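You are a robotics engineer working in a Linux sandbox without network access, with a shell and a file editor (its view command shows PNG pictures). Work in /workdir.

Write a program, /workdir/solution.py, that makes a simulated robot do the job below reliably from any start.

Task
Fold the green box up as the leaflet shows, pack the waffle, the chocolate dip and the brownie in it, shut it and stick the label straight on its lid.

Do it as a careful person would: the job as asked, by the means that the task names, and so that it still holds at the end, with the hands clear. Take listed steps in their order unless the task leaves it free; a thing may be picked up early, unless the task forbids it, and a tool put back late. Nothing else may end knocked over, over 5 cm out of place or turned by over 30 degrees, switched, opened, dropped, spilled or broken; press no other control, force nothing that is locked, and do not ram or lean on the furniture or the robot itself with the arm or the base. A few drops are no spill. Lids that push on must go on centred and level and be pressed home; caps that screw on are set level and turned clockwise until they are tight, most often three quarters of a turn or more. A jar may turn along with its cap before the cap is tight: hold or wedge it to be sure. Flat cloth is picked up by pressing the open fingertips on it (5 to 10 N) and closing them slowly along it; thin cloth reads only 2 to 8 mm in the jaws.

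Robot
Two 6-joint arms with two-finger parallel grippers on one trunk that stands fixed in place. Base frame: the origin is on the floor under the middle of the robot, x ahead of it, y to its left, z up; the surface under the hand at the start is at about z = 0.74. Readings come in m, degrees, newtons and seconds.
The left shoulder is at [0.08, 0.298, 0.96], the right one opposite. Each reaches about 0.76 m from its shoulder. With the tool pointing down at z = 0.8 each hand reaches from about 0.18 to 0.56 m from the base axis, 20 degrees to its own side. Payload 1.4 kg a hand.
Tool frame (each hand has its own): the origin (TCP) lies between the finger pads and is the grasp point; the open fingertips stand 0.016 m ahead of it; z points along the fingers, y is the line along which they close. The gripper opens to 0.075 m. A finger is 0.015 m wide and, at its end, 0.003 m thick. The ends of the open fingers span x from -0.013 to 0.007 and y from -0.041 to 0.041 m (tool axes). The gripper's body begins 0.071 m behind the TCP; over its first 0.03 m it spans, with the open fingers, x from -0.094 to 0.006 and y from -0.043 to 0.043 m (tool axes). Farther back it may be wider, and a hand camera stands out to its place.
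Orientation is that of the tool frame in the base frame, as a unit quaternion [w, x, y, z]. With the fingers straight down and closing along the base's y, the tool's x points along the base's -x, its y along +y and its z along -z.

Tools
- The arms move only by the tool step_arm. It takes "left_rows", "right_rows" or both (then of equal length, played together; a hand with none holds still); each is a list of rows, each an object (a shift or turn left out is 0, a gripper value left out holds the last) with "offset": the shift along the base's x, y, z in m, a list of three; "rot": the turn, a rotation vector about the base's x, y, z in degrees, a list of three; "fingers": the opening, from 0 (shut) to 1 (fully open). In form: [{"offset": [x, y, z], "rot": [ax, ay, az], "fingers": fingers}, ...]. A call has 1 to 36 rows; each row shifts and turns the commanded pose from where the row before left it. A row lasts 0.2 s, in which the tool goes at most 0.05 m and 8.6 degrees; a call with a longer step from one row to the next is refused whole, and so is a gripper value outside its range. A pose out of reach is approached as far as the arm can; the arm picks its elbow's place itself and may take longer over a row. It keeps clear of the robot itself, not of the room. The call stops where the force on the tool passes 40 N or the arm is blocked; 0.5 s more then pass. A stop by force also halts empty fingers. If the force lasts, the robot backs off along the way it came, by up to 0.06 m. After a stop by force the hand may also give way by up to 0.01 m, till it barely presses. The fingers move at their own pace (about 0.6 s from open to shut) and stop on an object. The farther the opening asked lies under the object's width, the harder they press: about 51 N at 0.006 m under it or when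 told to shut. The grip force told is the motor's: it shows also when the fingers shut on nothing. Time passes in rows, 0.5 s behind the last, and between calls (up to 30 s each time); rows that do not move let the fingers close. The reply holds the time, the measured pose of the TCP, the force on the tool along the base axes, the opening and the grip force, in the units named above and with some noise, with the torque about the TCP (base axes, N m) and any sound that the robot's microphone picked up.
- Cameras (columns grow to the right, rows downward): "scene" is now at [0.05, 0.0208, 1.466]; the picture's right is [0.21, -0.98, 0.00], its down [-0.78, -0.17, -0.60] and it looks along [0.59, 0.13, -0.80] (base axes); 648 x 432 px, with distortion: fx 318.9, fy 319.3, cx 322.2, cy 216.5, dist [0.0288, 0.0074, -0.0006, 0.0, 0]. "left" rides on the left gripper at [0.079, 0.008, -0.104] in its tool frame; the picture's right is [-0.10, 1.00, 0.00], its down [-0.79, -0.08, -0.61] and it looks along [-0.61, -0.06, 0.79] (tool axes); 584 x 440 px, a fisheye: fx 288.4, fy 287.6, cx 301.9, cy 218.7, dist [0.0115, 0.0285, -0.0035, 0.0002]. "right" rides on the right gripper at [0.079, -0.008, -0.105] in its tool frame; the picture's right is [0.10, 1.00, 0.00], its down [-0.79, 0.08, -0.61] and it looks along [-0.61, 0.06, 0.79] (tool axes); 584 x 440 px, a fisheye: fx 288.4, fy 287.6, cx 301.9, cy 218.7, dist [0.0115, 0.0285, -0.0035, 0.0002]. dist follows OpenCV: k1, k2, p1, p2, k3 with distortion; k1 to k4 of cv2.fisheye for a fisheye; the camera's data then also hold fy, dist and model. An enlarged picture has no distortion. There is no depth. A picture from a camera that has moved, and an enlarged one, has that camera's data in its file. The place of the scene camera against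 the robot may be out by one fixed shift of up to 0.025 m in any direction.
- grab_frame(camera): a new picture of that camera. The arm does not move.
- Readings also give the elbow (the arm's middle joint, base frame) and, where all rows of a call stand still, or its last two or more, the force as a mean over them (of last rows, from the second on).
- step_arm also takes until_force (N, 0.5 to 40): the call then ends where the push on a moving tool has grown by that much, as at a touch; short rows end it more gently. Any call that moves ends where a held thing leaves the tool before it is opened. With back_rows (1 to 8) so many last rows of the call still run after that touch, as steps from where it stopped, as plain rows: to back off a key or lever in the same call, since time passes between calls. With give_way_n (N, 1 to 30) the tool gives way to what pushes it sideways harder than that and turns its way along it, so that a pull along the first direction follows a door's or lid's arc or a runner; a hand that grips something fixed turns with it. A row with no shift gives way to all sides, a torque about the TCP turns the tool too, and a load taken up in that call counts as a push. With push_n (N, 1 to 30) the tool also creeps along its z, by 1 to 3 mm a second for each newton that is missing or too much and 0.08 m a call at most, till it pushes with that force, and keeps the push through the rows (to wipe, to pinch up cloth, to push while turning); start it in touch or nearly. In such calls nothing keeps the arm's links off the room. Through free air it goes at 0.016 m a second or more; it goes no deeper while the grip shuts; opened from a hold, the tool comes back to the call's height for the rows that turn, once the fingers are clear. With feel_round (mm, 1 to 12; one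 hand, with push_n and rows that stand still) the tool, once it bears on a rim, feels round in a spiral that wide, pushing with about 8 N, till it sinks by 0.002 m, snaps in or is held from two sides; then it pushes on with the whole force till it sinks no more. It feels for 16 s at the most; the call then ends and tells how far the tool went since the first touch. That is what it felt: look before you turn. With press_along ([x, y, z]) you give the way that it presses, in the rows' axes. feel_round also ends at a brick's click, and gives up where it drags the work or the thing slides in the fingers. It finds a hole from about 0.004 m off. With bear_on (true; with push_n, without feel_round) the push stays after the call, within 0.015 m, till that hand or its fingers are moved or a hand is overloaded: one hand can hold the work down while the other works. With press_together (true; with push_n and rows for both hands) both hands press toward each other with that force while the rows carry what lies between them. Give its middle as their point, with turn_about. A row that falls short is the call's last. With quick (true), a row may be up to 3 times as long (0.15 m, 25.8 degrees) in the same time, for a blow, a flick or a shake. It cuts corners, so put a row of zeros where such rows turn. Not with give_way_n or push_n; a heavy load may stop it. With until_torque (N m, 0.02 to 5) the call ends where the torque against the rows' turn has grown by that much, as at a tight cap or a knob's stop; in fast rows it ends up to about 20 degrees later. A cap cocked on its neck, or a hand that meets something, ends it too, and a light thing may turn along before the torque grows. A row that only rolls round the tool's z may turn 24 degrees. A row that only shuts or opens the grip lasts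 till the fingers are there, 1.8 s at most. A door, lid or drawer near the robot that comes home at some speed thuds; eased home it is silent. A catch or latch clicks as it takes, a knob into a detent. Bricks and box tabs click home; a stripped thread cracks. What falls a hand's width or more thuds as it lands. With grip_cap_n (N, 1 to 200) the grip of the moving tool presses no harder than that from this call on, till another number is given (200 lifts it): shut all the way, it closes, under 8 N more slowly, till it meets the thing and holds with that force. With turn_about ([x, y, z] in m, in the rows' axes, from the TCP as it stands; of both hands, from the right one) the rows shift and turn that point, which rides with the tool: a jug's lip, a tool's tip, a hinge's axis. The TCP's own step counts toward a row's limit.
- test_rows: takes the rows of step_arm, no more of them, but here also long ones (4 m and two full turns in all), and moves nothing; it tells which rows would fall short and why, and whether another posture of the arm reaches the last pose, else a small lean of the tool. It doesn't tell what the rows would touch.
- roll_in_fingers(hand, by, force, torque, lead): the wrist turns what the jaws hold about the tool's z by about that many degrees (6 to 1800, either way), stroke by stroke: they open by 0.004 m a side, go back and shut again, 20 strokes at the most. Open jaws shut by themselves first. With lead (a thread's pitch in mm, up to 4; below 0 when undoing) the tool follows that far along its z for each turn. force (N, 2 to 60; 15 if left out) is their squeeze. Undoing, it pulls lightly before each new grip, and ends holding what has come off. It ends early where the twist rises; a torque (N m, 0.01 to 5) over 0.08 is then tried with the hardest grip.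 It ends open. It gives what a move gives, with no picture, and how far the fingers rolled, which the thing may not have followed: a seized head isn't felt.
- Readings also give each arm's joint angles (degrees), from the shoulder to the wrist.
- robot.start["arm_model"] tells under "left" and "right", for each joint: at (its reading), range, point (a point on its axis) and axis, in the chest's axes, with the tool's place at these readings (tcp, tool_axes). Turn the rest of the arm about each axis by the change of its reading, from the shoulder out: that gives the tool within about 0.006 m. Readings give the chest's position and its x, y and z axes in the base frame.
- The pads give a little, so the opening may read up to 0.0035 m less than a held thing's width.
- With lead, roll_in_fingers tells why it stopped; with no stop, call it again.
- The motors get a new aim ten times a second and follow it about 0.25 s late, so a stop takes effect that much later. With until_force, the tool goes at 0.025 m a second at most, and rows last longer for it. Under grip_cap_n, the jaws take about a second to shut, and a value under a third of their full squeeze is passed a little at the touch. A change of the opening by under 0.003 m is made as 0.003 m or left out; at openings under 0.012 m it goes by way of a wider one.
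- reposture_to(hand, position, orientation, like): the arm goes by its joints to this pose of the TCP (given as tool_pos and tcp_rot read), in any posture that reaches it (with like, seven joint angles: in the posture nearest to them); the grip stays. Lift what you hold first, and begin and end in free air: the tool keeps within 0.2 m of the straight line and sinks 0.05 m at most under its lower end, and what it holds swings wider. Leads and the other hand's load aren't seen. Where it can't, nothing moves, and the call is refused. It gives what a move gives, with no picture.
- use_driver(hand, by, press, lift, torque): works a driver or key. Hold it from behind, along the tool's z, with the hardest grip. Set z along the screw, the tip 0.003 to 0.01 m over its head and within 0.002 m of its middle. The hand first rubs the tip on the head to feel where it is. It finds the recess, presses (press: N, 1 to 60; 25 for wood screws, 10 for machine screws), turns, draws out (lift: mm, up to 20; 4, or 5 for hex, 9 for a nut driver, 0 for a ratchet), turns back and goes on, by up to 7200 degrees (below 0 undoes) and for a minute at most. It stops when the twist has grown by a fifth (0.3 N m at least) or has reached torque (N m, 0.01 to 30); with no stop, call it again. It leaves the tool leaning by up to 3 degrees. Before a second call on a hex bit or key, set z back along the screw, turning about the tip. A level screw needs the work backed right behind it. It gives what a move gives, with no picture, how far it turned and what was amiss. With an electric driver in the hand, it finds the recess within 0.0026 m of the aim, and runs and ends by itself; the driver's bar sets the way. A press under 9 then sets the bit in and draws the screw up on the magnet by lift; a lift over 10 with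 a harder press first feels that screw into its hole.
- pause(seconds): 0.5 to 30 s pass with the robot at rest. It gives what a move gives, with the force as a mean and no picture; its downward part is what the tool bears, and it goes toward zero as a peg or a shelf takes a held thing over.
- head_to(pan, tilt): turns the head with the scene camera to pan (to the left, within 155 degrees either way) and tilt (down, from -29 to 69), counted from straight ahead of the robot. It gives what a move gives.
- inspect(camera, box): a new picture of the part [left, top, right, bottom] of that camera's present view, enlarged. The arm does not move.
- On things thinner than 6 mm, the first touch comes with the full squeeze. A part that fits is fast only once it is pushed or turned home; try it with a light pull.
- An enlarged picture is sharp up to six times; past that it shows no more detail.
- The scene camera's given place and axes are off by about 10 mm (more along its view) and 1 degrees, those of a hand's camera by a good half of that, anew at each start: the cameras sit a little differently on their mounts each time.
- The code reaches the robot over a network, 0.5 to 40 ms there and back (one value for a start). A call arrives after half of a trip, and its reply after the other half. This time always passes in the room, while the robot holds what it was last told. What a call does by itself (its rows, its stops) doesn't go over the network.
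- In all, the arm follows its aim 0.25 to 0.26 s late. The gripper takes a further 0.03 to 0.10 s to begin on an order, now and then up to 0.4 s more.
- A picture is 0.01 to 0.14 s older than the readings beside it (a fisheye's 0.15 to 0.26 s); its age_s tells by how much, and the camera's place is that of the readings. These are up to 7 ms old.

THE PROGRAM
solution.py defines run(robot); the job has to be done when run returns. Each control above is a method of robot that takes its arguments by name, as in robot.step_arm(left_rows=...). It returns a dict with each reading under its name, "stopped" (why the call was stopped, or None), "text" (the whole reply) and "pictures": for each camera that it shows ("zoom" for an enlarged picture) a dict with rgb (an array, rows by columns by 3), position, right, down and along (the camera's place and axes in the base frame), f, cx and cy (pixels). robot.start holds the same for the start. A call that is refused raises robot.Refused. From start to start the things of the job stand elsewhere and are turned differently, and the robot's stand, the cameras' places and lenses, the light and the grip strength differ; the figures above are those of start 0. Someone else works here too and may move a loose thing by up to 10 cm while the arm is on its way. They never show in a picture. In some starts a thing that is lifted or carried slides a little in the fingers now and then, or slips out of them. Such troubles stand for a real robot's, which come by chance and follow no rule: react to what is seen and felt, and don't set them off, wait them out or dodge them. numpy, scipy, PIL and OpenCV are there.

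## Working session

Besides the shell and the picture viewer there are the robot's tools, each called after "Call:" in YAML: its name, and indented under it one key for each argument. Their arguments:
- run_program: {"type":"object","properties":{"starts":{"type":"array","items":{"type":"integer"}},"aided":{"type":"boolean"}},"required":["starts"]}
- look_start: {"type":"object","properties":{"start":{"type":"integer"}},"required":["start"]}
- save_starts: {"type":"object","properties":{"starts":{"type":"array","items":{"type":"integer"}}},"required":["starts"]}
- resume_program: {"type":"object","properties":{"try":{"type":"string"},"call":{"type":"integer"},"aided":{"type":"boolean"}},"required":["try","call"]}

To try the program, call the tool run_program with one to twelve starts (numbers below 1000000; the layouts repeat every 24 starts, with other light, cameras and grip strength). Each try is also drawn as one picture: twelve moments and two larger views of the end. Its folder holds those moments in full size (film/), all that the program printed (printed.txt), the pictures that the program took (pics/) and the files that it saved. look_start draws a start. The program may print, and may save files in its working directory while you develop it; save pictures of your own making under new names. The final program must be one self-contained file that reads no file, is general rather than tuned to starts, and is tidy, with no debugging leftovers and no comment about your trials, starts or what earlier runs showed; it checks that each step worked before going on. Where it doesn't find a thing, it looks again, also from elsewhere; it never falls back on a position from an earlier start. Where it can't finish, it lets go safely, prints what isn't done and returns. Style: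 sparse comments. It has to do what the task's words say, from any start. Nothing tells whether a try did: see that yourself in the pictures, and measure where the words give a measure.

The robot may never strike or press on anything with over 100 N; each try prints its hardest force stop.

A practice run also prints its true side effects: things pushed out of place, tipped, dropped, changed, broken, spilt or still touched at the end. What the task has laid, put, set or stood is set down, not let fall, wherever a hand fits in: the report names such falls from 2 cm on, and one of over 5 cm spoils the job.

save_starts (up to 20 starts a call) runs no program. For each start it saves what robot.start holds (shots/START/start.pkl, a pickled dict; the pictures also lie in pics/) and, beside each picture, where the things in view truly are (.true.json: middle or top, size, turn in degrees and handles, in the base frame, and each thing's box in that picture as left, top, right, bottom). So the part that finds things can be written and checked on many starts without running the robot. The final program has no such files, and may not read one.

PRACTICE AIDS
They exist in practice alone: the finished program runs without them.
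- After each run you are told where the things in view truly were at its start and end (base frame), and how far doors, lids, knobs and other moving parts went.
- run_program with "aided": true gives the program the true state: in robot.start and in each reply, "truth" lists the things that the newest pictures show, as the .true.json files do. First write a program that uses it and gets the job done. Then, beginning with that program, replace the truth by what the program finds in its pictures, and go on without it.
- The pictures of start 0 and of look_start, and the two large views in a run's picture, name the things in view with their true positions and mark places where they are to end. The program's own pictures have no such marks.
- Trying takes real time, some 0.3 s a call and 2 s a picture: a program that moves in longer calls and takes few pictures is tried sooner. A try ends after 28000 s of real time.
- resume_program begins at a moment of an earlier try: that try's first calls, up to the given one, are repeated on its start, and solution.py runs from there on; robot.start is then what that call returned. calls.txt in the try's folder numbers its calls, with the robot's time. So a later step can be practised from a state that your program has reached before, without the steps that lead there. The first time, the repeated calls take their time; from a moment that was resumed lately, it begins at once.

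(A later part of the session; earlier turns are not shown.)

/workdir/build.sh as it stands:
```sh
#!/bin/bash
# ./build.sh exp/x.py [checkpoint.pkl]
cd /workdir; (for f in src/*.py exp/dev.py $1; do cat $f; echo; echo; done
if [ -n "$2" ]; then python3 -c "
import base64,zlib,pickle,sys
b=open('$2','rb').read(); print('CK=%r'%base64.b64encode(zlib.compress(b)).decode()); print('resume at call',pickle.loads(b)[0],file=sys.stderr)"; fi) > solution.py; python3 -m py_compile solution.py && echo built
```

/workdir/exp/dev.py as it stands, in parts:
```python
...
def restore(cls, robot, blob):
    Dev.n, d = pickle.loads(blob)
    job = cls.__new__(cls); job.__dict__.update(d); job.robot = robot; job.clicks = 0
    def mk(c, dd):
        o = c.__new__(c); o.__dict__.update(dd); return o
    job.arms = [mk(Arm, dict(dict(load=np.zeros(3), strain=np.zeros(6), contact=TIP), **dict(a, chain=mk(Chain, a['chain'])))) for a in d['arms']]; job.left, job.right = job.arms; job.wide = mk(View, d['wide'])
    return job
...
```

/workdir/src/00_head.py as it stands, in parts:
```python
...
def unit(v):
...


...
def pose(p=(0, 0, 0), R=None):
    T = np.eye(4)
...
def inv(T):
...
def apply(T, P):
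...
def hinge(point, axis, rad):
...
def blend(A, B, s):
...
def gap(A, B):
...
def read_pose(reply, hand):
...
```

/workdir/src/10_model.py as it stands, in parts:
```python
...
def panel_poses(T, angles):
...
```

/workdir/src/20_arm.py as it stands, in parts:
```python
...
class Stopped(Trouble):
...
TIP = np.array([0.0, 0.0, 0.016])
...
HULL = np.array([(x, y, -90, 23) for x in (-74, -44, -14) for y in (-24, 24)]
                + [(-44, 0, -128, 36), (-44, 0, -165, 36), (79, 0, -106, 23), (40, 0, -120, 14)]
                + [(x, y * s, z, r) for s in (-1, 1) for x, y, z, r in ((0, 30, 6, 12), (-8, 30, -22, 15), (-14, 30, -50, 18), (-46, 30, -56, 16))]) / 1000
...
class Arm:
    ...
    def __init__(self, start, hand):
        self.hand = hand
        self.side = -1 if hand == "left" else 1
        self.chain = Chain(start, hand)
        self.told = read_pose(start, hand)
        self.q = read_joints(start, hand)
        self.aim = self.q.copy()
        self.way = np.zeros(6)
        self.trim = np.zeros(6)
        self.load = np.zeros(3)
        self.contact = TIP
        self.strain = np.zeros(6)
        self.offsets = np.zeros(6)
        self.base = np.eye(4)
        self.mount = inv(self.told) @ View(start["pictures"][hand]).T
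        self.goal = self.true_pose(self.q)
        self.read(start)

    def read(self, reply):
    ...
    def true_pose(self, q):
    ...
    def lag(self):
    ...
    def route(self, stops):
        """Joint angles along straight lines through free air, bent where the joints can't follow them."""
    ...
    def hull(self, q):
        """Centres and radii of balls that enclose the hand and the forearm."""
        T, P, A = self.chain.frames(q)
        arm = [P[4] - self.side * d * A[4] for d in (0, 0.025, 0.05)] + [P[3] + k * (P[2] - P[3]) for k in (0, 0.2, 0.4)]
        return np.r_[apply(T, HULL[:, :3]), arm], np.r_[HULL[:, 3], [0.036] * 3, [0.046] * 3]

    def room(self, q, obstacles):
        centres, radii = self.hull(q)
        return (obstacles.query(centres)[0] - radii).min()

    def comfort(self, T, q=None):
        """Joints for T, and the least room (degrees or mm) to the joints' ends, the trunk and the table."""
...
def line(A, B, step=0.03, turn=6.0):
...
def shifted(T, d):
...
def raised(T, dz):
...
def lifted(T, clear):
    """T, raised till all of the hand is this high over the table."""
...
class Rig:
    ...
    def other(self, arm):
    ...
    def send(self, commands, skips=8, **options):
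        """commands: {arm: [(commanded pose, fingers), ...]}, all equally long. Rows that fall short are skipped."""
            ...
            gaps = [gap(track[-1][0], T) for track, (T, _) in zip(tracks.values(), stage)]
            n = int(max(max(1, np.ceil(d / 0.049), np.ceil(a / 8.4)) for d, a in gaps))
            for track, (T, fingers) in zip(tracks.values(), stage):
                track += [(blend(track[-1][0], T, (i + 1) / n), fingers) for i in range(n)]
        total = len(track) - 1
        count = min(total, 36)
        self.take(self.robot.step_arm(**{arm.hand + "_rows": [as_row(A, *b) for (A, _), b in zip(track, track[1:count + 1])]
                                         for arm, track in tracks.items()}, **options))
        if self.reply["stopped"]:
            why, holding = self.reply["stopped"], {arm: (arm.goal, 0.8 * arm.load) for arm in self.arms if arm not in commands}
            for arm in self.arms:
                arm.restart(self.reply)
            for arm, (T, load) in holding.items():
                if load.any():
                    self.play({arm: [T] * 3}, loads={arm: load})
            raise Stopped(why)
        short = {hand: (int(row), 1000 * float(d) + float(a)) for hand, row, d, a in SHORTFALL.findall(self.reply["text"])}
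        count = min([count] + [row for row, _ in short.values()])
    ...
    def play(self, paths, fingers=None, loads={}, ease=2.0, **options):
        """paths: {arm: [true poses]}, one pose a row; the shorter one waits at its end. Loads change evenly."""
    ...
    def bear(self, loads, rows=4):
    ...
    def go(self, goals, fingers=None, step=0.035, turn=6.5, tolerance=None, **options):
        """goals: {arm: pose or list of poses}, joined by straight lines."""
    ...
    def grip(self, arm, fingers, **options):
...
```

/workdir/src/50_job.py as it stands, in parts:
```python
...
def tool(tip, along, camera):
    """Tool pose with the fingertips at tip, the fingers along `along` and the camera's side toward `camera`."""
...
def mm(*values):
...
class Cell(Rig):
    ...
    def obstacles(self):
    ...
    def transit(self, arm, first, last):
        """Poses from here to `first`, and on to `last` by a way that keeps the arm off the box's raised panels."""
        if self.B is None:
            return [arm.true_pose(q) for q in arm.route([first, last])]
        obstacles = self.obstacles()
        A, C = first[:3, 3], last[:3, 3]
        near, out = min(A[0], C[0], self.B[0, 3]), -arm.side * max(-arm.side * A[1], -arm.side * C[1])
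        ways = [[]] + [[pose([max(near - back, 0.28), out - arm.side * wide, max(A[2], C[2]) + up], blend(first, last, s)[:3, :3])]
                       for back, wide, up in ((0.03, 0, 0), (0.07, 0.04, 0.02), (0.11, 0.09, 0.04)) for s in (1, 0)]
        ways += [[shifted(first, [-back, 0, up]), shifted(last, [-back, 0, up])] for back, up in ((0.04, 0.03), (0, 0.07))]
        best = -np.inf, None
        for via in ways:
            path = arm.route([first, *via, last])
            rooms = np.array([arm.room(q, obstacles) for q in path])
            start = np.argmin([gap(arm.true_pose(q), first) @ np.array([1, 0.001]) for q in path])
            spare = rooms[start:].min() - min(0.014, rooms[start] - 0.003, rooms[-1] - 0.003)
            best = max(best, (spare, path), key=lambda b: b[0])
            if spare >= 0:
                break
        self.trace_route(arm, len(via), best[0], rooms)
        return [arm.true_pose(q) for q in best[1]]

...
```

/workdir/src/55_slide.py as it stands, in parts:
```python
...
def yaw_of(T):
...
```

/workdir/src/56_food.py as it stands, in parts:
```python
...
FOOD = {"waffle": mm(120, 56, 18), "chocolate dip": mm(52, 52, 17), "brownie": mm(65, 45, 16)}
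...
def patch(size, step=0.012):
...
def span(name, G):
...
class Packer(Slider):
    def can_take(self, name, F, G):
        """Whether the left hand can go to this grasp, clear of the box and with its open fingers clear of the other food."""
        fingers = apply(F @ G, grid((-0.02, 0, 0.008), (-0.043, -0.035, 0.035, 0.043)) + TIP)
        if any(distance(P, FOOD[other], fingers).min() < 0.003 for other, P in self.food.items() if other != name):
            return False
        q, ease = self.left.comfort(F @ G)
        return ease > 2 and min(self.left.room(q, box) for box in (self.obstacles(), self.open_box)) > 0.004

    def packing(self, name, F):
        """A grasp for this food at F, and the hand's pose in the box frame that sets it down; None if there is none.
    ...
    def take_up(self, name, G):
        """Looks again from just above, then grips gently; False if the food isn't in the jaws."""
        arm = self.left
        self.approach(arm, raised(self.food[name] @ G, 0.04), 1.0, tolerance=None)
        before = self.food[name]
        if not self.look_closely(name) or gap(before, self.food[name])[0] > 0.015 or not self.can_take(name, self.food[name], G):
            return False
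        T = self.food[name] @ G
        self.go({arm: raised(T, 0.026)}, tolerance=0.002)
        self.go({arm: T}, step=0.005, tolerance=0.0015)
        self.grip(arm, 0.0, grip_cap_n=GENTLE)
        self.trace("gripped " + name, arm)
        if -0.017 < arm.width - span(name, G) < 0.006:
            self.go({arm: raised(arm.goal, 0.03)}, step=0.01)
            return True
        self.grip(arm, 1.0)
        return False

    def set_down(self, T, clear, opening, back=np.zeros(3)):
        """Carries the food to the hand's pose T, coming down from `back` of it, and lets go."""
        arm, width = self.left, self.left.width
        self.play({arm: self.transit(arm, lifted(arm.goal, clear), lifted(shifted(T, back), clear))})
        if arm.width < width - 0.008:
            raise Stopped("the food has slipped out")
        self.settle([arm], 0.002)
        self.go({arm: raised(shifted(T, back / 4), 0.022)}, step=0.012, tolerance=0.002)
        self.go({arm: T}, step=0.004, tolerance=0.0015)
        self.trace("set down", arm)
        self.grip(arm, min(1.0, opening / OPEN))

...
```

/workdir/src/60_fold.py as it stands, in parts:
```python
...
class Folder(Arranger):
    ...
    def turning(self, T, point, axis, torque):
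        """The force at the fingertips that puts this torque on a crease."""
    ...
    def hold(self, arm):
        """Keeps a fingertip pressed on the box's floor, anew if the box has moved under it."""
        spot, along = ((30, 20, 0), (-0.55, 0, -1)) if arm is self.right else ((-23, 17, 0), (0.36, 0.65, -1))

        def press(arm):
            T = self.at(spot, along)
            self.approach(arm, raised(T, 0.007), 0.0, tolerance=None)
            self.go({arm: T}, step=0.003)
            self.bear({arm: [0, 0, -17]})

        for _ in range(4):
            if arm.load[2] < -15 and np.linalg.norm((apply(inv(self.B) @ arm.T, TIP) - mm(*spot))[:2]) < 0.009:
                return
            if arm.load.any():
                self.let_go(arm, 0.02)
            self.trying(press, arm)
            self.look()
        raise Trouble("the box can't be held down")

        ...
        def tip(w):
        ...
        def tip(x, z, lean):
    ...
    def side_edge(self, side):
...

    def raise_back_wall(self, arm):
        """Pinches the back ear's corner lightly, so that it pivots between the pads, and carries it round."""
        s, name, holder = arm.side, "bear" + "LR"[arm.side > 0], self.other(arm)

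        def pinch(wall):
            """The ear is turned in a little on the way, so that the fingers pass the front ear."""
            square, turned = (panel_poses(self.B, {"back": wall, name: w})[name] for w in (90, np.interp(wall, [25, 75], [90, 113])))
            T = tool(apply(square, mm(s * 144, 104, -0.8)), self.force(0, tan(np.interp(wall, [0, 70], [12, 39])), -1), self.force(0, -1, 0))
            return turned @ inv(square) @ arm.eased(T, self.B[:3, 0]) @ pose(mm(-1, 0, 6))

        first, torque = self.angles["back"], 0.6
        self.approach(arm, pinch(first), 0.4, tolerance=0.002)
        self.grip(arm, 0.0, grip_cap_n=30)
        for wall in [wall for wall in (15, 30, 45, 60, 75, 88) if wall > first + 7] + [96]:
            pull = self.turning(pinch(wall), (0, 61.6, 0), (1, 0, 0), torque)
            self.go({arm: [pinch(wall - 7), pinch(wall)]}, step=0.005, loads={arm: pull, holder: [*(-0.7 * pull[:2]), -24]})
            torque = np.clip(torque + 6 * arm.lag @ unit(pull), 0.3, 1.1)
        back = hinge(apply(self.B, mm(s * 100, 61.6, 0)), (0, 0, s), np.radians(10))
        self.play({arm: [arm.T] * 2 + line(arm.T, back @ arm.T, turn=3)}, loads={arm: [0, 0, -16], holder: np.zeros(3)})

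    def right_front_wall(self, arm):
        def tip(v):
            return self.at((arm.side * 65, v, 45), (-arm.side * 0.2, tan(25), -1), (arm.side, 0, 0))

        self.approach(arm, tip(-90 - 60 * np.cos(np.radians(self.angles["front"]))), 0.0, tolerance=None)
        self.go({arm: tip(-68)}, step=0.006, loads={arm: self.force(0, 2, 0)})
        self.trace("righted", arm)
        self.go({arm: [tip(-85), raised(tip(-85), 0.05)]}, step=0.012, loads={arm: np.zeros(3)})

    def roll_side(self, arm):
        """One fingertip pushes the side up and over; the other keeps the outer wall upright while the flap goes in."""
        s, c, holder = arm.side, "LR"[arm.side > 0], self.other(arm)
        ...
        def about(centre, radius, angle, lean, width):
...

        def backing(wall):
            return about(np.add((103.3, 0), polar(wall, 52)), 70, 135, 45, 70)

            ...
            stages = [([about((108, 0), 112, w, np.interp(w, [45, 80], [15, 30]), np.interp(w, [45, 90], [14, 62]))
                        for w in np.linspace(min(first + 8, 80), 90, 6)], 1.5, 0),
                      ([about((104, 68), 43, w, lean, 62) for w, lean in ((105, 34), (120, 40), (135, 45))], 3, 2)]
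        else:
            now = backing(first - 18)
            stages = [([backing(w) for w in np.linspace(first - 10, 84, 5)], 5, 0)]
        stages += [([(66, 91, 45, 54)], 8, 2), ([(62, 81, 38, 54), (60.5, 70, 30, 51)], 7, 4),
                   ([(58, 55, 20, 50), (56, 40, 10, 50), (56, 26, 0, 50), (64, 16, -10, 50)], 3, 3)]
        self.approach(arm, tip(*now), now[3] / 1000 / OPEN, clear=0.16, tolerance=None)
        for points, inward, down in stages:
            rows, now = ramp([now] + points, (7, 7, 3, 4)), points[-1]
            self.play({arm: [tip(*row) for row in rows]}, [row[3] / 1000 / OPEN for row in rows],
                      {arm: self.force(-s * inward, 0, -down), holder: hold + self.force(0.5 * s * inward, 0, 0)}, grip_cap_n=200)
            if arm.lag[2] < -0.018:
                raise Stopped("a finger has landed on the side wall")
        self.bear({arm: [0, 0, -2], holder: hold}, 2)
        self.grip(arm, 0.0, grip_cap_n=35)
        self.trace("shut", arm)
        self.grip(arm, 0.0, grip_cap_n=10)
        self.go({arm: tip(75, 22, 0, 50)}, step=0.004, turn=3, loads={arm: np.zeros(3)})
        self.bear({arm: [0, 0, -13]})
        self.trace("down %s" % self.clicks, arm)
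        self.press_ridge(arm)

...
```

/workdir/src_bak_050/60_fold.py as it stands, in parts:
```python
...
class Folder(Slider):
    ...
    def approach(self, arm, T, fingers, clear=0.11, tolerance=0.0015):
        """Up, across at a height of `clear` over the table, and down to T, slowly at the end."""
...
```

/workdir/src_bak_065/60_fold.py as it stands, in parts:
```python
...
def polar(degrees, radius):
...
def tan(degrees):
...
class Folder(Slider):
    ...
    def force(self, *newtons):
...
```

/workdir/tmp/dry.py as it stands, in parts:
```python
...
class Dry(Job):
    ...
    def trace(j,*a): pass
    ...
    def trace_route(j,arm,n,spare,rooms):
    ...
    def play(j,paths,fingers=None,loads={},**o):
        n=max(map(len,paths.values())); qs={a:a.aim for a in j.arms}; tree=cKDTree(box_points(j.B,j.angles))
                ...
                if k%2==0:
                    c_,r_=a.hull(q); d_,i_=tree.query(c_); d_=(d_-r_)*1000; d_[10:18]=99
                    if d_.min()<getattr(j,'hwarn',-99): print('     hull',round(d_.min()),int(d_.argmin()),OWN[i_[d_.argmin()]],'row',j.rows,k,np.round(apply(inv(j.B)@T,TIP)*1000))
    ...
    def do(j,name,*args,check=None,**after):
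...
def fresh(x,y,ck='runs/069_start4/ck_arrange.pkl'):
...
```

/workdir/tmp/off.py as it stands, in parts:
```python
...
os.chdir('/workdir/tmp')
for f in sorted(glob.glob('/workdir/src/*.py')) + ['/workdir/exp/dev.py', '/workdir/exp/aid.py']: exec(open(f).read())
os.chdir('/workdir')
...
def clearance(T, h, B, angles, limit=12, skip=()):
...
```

```bash
cd /workdir && cp -r src src_bak_078 && python3 - <<'E'
import re
p='src/60_fold.py'; s=open(p).read()
a=s.index('    def raise_back_wall'); b=s.index('    def right_front_wall')
s=s[:a]+'''    def raise_back_wall(self, arm):
        """Pinches the back ear's corner and carries it round: the hand turns with it at first, then the ear pivots between the pads."""
        s, name, holder = arm.side, "bear" + "LR"[arm.side > 0], self.other(arm)
        first, ear = self.angles["back"], self.angles[name]

        def pinch(wall, lean):
            """The ear is turned in a little on the way, so that the fingers pass the front ear."""
            square, turned = (panel_poses(self.B, {"back": wall, name: w})[name] for w in (90, np.interp(wall, [45, 80], [min(ear, 95), 110])))
            T = tool(apply(square, mm(s * 144, 104, -0.8)), self.force(0, tan(lean), -1), self.force(0, -1, 0))
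            return turned @ inv(square) @ T @ pose(mm(-1, 0, 8))

        lean = next((lean for lean in range(12, 30, 2) if arm.comfort(pinch(first, lean))[0][2] > np.radians(49)), 30)
        self.approach(arm, raised(pinch(first, lean), 0.03), 0.6, tolerance=0.002)
        self.go({arm: pinch(first, lean)}, step=0.005, tolerance=0.002)
        if np.linalg.norm(arm.lag) > 0.008:
            raise Stopped("the jaws have missed the back ear")
        self.grip(arm, 0.0, grip_cap_n=22)
        self.bear({holder: [0, 0, -26]}, 2)
        rigid, torque, last = first + 45 - lean, 0.65, first
        for wall in [first + 8, rigid] + [wall for wall in (46, 60, 75, 88) if wall > rigid + 7] + [96]:
            path = [pinch(w, np.interp(w, [first, rigid, 85], [lean, 45, 40])) for w in np.linspace(last, wall, 4)[1:]]
            pull = self.turning(path[-1], (0, 61.6, 0), (1, 0, 0), torque if wall > rigid else 0.3)
            load = pull + 10 * (wall > rigid) * unit(np.cross(self.force(1, 0, 0), pull))
            self.go({arm: path}, step=0.005, loads={arm: load, holder: [*(-0.6 * load[:2]), -28 if wall < 70 else -16]})
            self.trace("wall %d %.2f" % (wall, torque), arm)
            torque, last = np.clip(torque + 8 * (wall > rigid) * arm.lag @ unit(pull), 0.3, 1.1), wall
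        self.grip(arm, 0.0, grip_cap_n=40)
        back = hinge(apply(self.B, mm(s * 100, 61.6, 0)), (0, 0, s), np.radians(8))
        self.play({arm: [arm.T] * 2 + line(arm.T, back @ arm.T, turn=3)}, loads={arm: [0, 0, -18], holder: np.zeros(3)})

'''+s[b:]
a=s.index('        def backing(wall):'); b=s.index('        self.approach(arm, tip(*now)')
s=s[:a]+'''        first, (a, z) = self.angles["outer" + c], self.side_edge(s)
        if first + self.angles["top" + c] + self.angles["inner" + c] < 105:
            now = (a + 103.3 + 15, z - 20, 15, 14) if first < 62 else about((108, 0), 112, 75, 27, 54)
            stages = [([about((108, 0), 112, w, np.interp(w, [45, 80], [15, 30]), np.interp(w, [45, 90], [14, 62]))
                        for w in np.linspace(min(first + 8, 80), 90, 6)], 1.5, 0),
                      ([about((104, 68), 43, w, lean, 62) for w, lean in ((105, 34), (120, 40), (135, 45))], 3, 2)]
        else:
            x, z = polar(first, 68)
            now = (103.3 + max(a + 12, x - 30), max(z - 20, 12) + 49.5, 45, 70)
            stages = [([about(np.add((103.3, 0), polar(w, 52)), 70, 135, 45, 70) for w in np.linspace(first - 5, 84, 5)], 5, 0)]
        # Pressed near its root, the flap bends at the upper crease, which lets the tabs drop later.
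        stages += [([(70, 87, 45, 48)], 8, 3), ([(76, 73, 38, 36)], 7, 8), ([(74, 63, 28, 34), (69, 50, 16, 37)], 6, 7),
                   ([(60, 34, 5, 45), (57, 24, -2, 49), (64, 16, -10, 50)], 3, 3)]
'''+s[b:]
s=s.replace('''            if arm.lag[2] < -0.018:
                raise Stopped("a finger has landed on the side wall")''','''            self.trace("roll", arm)
            if arm.lag[2] < -0.022:
                raise Stopped("a finger has landed on the side wall")''')
s=s.replace('''        self.trace("shut", arm)
        self.grip(arm, 0.0, grip_cap_n=10)''','''        self.trace("shut", arm)
        if not 0.006 < arm.width < 0.026:
            raise Stopped("the side wall is not between the jaws")
        self.grip(arm, 0.0, grip_cap_n=10)''')
s=s.replace("((-23, 17, 0), (0.36, 0.65, -1))","((-18, 16, 0), (0.43, 0.62, -1))")
open(p,'w').write(s)
p='src/20_arm.py'; s=open(p).read()
s=s.replace('''        if self.reply["stopped"]:
            why, holding''','''        if "left the tool" in (self.reply["stopped"] or "") and skips:
            row = min(int(re.search(r"row (\\d+)", self.reply["stopped"] + " row 1")[1]), total)
            rest = {arm: tracks[arm][row:] if arm in tracks else [(arm.told, None)] * (total + 1 - row) for arm in self.arms}
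            for arm in self.arms:
                arm.told = read_pose(self.reply, arm.hand)
            return self.send(rest, skips - 1, **options)
        if self.reply["stopped"]:
            why, holding''')
open(p,'w').write(s)
E
cat > tmp/t7.py <<'E'
exec(open('/workdir/tmp/dry.py').read())
for y in (.045,.11):
    j=fresh(.422,y); L,R=j.arms; j.angles.update(bearL=92,bearR=96,fearL=91,fearR=91,front=88,outerL=33,outerR=33,topL=20,topR=20); j.warn=8
    j.do('hold',L,check=('x',))
    j.do('raise_back_wall',R,back=90,check=('bearR',)); j.go({L: L.goal @ pose([0, 0, -0.12])}); j.do('park',[L],check=('x',)); j.hwarn=4; j.do('roll_side',L)
    j.do('release',R,.017,.07); j.do('park',[R],check=('x',)); j.do('roll_side',R); j.do('release',R); j.do('park',[R])
    j.angles.update(outerR=52,topR=36,innerR=71); j.do('roll_side',R)
E
python3 tmp/t7.py 2>&1 | cut -c1-200 | grep -v "     hull"
cat > tmp/t11.py <<'E'
exec(open('/workdir/tmp/dry.py').read())
d=pickle.load(open(glob.glob('runs/078_start0/v35*.pkl')[0],'rb'))
j=restore(Dry,None,open('runs/078_start0/ck_turn_for_packing.pkl','rb').read()); L,R=j.arms; j.hwarn=5
j.look_closely=lambda n: True
print(np.round(j.B[:2,3]*1000),yaw_of(j.B)); 
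G,T=j.packing('waffle',j.food['waffle']); print(np.degrees(L.comfort(j.food['waffle']@G)[0]).round(), np.degrees(L.comfort(j.B@T)[0]).round())
j.grip=lambda arm,f,**k: setattr(arm,'width',0.048)
j.do('pack','waffle')
E
python3 tmp/t11.py 2>&1 | cut -c1-200
```

```text
  hold                 rows  28 lim (8, 'l', 4, np.float64(0.0)) body 61 arms 99 hull (6, 'l', 5, 'fearL')  l:f+/table l:f-/table
  raise_back_wall      rows  72 lim (8, 'r', 4, np.float64(0.0)) body 80 arms 13 hull (-2, 'r', 8, 'front')  l:f+/table l:f-/table r:cam/fearR r:cam/front
  park                 rows  12 lim (8, 'l', 4, np.float64(0.0)) body 48 arms 47 hull (73, 'l', 0, 'tuck')  
     gap 6 row 59 9 10 [array([-89.,  18.,  20.])] (np.int64(12), np.int64(12))
     gap 6 row 69 0 2 [array([-89.,  18.,  20.]), array([88., 24., 38.])] (np.int64(12), np.int64(12))
     gap 6 row 69 1 2 [array([-89.,  18.,  20.]), array([88., 24., 38.])] (np.int64(12), np.int64(12))
  roll_side            rows  74 lim (8, 'l', 4, np.float64(0.0)) body 84 arms 6 hull (9, 'l', 20, 'tuck') the side wall is not between the jaws 
     gap 5 row 0 0 3 [array([83., 28., 43.])] (np.int64(12), np.int64(12))
     gap 5 row 0 1 3 [array([83., 28., 43.])] (np.int64(12), np.int64(12))
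     gap 5 row 0 2 3 [array([83., 28., 43.])] (np.int64(12), np.int64(12))
  release              rows   8 lim (57, 'r', 5, np.float64(0.0)) body 79 arms 5 hull (22, 'r', 1, 'lid')  
  park                 rows  14 lim (8, 'r', 4, np.float64(0.0)) body 45 arms 41 hull (68, 'r', 1, 'tuck')  
     gap 0 row 60 6 10 [array([81., 18., 25.])] (np.int64(12), np.int64(12))
     gap -7 row 60 7 10 [array([84., 18., 23.])] (np.int64(12), np.int64(12))
     gap -13 row 60 8 10 [array([86., 18., 22.])] (np.int64(12), np.int64(12))
     gap -20 row 60 9 10 [array([89., 18., 20.])] (np.int64(12), np.int64(12))
     gap -20 row 70 0 2 [array([89., 18., 20.]), array([-89.,  18.,  20.])] (np.int64(12), np.int64(12))
     gap -20 row 70 1 2 [array([89., 18., 20.]), array([-89.,  18.,  20.])] (np.int64(12), np.int64(12))
  roll_side            rows  75 lim (8, 'r', 4, np.float64(0.0)) body 72 arms -20 hull (9, 'l', 20, 'tuck') the side wall is not between the jaws 
     gap -20 row 0 0 3 [array([87., 18., 21.])] (np.int64(12), np.int64(12))
     gap -20 row 0 1 3 [array([87., 18., 21.])] (np.int64(12), np.int64(12))
     gap -20 row 0 2 3 [array([87., 18., 21.])] (np.int64(12), np.int64(12))
     gap -18 row 6 0 3 [array([83.,  0., 45.])] (np.int64(12), np.int64(12))
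     gap -5 row 6 1 3 [array([ 79., -17.,  69.])] (np.int64(12), np.int64(12))
     gap -5 row 6 2 3 [array([ 75., -35.,  93.])] (np.int64(12), np.int64(4))
  release              rows   9 lim (56, 'r', 4, np.float64(0.0)) body 65 arms -20 hull (16, 'r', 20, 'tuck')  
  park                 rows  14 lim (8, 'r', 4, np.float64(0.0)) body 43 arms 10 hull (76, 'r', 0, 'tuck')  
     gap 0 row 50 6 10 [array([81., 18., 25.])] (np.int64(12), np.int64(12))
     gap -7 row 50 7 10 [array([84., 18., 23.])] (np.int64(12), np.int64(12))
     gap -13 row 50 8 10 [array([86., 18., 22.])] (np.int64(12), np.int64(12))
     gap -20 row 50 9 10 [array([89., 18., 20.])] (np.int64(12), np.int64(12))
     gap -20 row 60 0 2 [array([89., 18., 20.]), array([-89.,  18.,  20.])] (np.int64(12), np.int64(12))
     gap -20 row 60 1 2 [array([89., 18., 20.]), array([-89.,  18.,  20.])] (np.int64(12), np.int64(12))
  roll_side            rows  65 lim (8, 'r', 4, np.float64(0.0)) body 72 arms -20 hull (9, 'l', 20, 'tuck') the side wall is not between the jaws 
  hold                 rows  27 lim (8, 'l', 4, np.float64(0.0)) body 68 arms 99 hull (5, 'l', 5, 'fearL')  l:f+/table l:f-/table
  raise_back_wall      rows  74 lim (8, 'r', 4, np.float64(0.0)) body 73 arms 16 hull (0, 'r', 8, 'front')  l:f+/table l:f-/table r:cam/fearR r:cam/front
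  park                 rows  11 lim (8, 'l', 4, np.float64(0.0)) body 54 arms 43 hull (73, 'l', 0, 'tuck')  
  roll_side            rows  73 lim (8, 'l', 4, np.float64(0.0)) body 95 arms 8 hull (6, 'l', 20, 'tuck') the side wall is not between the jaws 
     gap 7 row 0 0 3 [array([83., 26., 43.])] (np.int64(12), np.int64(12))
     gap 7 row 0 1 3 [array([83., 26., 43.])] (np.int64(12), np.int64(12))
     gap 7 row 0 2 3 [array([83., 26., 43.])] (np.int64(12), np.int64(12))
  release              rows   8 lim (55, 'r', 5, np.float64(0.0)) body 78 arms 7 hull (24, 'r', 1, 'lid')  
  park                 rows  16 lim (8, 'r', 4, np.float64(0.0)) body 44 arms 41 hull (69, 'r', 1, 'tuck')  
     gap 2 row 62 6 10 [array([81., 18., 25.])] (np.int64(12), np.int64(12))
     gap -4 row 62 7 10 [array([84., 18., 23.])] (np.int64(12), np.int64(12))
     gap -11 row 62 8 10 [array([86., 18., 22.])] (np.int64(12), np.int64(12))
     gap -17 row 62 9 10 [array([89., 18., 20.])] (np.int64(12), np.int64(12))
     gap -17 row 72 0 2 [array([89., 18., 20.]), array([-89.,  18.,  20.])] (np.int64(12), np.int64(12))
     gap -17 row 72 1 2 [array([89., 18., 20.]), array([-89.,  18.,  20.])] (np.int64(12), np.int64(12))
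  roll_side            rows  77 lim (8, 'r', 4, np.float64(0.0)) body 64 arms -17 hull (6, 'l', 20, 'tuck') the side wall is not between the jaws 
     gap -18 row 0 0 3 [array([87., 18., 21.])] (np.int64(12), np.int64(12))
     gap -18 row 0 1 3 [array([87., 18., 21.])] (np.int64(12), np.int64(12))
     gap -18 row 0 2 3 [array([87., 18., 21.])] (np.int64(12), np.int64(12))
     gap -15 row 6 0 3 [array([83.,  0., 45.])] (np.int64(12), np.int64(12))
     gap -2 row 6 1 3 [array([ 79., -17.,  69.])] (np.int64(12), np.int64(12))
     gap 1 row 6 2 3 [array([ 75., -35.,  93.])] (np.int64(12), np.int64(4))
  release              rows   9 lim (45, 'r', 4, np.float64(0.0)) body 65 arms -18 hull (21, 'r', 20, 'tuck')  
  park                 rows  16 lim (8, 'r', 4, np.float64(0.0)) body 41 arms 15 hull (76, 'r', 1, 'tuck')  
     gap 2 row 51 6 10 [array([81., 18., 25.])] (np.int64(12), np.int64(12))
     gap -4 row 51 7 10 [array([84., 18., 23.])] (np.int64(12), np.int64(12))
     gap -11 row 51 8 10 [array([86., 18., 22.])] (np.int64(12), np.int64(12))
     gap -17 row 51 9 10 [array([89., 18., 20.])] (np.int64(12), np.int64(12))
     gap -17 row 61 0 2 [array([89., 18., 20.]), array([-89.,  18.,  20.])] (np.int64(12), np.int64(12))
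     gap -17 row 61 1 2 [array([89., 18., 20.]), array([-89.,  18.,  20.])] (np.int64(12), np.int64(12))
  roll_side            rows  66 lim (8, 'r', 4, np.float64(0.0)) body 67 arms -17 hull (6, 'l', 20, 'tuck') the side wall is not between the jaws 
[476.  33.] -64.48875360714425
[-19.  46.  90.  46.  99. 110.] [ 36.  51.  80.  27.  98. -32.]
     route left via 2 spare -24 least -12
  pack                 rows 106 lim (8, 'l', 6, np.float64(0.0)) body 99 arms 99 hull (16, 'l', 1, 'tuck')  
```

```bash
cd /workdir && python3 - <<'E'
p='src/20_arm.py'; s=open(p).read()
s=s.replace('''        return np.r_[apply(T, HULL[:, :3]), arm], np.r_[HULL[:, 3], [0.036] * 3, [0.046] * 3]

    def room(self, q, obstacles):
        centres, radii = self.hull(q)
        return (obstacles.query(centres)[0] - radii).min()
''','''        return np.r_[apply(T, HULL[:, :3]), arm, apply(T, self.cargo)], np.r_[HULL[:, 3], [0.036] * 3, [0.046] * 3, [0.012] * len(self.cargo)]

    def room(self, q, obstacles):
        centres, radii = self.hull(q)
        return obstacles.query(centres)[0] - radii
''')
s=s.replace("        self.contact = TIP\n","        self.contact = TIP\n        self.cargo = np.zeros((0, 3))\n")
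open(p,'w').write(s)
p='src/50_job.py'; s=open(p).read()
a=s.index("        best = -np.inf, None\n        for via in ways:"); b=s.index("        self.trace_route(")
s=s[:a]+'''        inner = min(A, C, key=lambda p: np.linalg.norm(p - self.B[:3, 3]))
        ways += [[pose(np.maximum(inner + self.force(arm.side * wide, -back, up), [0.28, -1, 0]), blend(first, last, s)[:3, :3])]
                 for back, up in ((0.07, 0), (0.12, 0.02)) for wide in (0.1, 0.17, 0.03) for s in (0.5, inner is C)]
        best = -np.inf, None
        for via in ways:
            path = arm.route([first, *via, last])
            start = np.argmin([gap(arm.true_pose(q), first) @ np.array([1, 0.001]) for q in path])
            rooms = np.array([arm.room(q, obstacles) for q in path[start:]])
            spare = (rooms - np.minimum(0.018, np.minimum(rooms[0], rooms[-1]) - 0.004)).min()
            best = max(best, (spare, path), key=lambda b: b[0])
            if spare >= 0:
                break
'''+s[b:]
s=s.replace("self.trace_route(arm, len(via), best[0], rooms)","self.trace_route(arm, [w is via for w in ways].index(True), best[0], rooms)")
open(p,'w').write(s)
p='src/56_food.py'; s=open(p).read()
s=s.replace("min(self.left.room(q, box) for box","min(self.left.room(q, box).min() for box")
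s=s.replace('''        if -0.017 < arm.width - span(name, G) < 0.006:
''','''        if -0.017 < arm.width - span(name, G) < 0.006:
            arm.cargo = apply(inv(G), patch(FOOD[name] - 0.016, 0.02) + mm(0, 0, 9))
''')
s=s.replace('''        self.play({arm: self.transit(arm, lifted(arm.goal, clear), lifted(shifted(T, back), clear))})
        if arm''','''        path, arm.cargo = self.transit(arm, lifted(arm.goal, clear), lifted(shifted(T, back), clear)), arm.cargo[:0]
        self.play({arm: path})
        if arm''')
open(p,'w').write(s)
p='exp/dev.py'; s=open(p).read()
s=s.replace("contact=TIP)","contact=TIP, cargo=np.zeros((0, 3)))")
open(p,'w').write(s)
E
grep -n "\.room(" src/*.py; sed -i 's/d_\[10:18\]=99/d_[10:18]=99; d_=d_[:24]/' tmp/dry.py; time python3 tmp/t11.py 2>&1 | cut -c1-200
cat > tmp/t10.py <<'E'
exec(open('/workdir/tmp/dry.py').read())
j=fresh(.422,.05); L,R=j.arms
j.angles.update(bearL=92,bearR=92,fearL=91,fearR=91,front=90,outerL=33,outerR=33,topL=25,topR=25)
def pinch(wall,lean,ear,out=0):
    square, turned = (panel_poses(j.B, {"back": wall, 'bearR': w})['bearR'] for w in (90, ear))
    T = tool(apply(square, mm(144, 104, -0.8)), j.force(0, tan(lean), -1), j.force(0, -1, 0))
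    return turned @ inv(square) @ T @ pose(mm(-1, 0, 8))
for wall in (20,28,36,46,60):
    print(wall,[ (lean,clearance(pinch(wall,lean,93),0.001,j.B,dict(j.angles,back=wall),25,('bearR','back','lid','wingR','tuck','outerR','topR','innerR','fearR'))) for lean in (34,38,42,45)])
E
python3 tmp/t10.py
```

```text
src/50_job.py:50:            rooms = np.array([arm.room(q, obstacles) for q in path[start:]])
src/56_food.py:36:        return ease > 2 and min(self.left.room(q, box).min() for box in (self.obstacles(), self.open_box)) > 0.004
[476.  33.] -64.48875360714425
[-19.  46.  90.  46.  99. 110.] [ 36.  51.  80.  27.  98. -32.]
     route left via 9 spare 3 least 20
  pack                 rows 110 lim (5, 'l', 6, np.float64(0.0)) body 96 arms 99 hull (22, 'l', 20, 'tuck')  
20 [(34, 'cam/front 23'), (38, 'cam/front 16'), (42, 'cam/front 9'), (45, 'cam/front 3')]
28 [(34, 'cam/front 22'), (38, 'cam/front 12'), (42, 'cam/front 5'), (45, 'cam/front -1')]
36 [(34, 'cam/front 22'), (38, 'cam/front 13'), (42, 'cam/front 4'), (45, 'cam/front 2')]
46 [(34, 'cam/front 25'), (38, 'cam/front 18'), (42, 'cam/front 11'), (45, 'cam/front 7')]
60 [(34, ''), (38, 'cam/front 25'), (42, 'cam/front 20'), (45, 'cam/front 16')]
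real	0m2.064s
user	0m2.172s
sys	0m0.063s
```

```bash
cd /workdir && sed -i 's/rigid, torque, last = first + 45 - lean, 0.65, first/rigid, torque, last = first + 40 - lean, 0.65, first/; s/path = \[pinch(w, np.interp(w, \[first, rigid, 85\], \[lean, 45, 40\]))/path = [pinch(w, np.interp(w, [first, rigid], [lean, 39.5]))/; s/for wall in (46, 60, 75, 88) if wall > rigid + 7/for wall in (34, 46, 60, 75, 88) if wall > rigid + 7/' src/60_fold.py && python3 tmp/t7.py 2>&1 | grep raise_back | cut -c1-200
./build.sh exp/aid.py
```

```text
  raise_back_wall      rows  70 lim (8, 'r', 4, np.float64(0.0)) body 80 arms 14 hull (6, 'l', 5, 'fearL')  l:f+/table l:f-/table
  raise_back_wall      rows  75 lim (8, 'r', 4, np.float64(0.0)) body 73 arms 16 hull (5, 'l', 5, 'fearL')  l:f+/table l:f-/table
built
```

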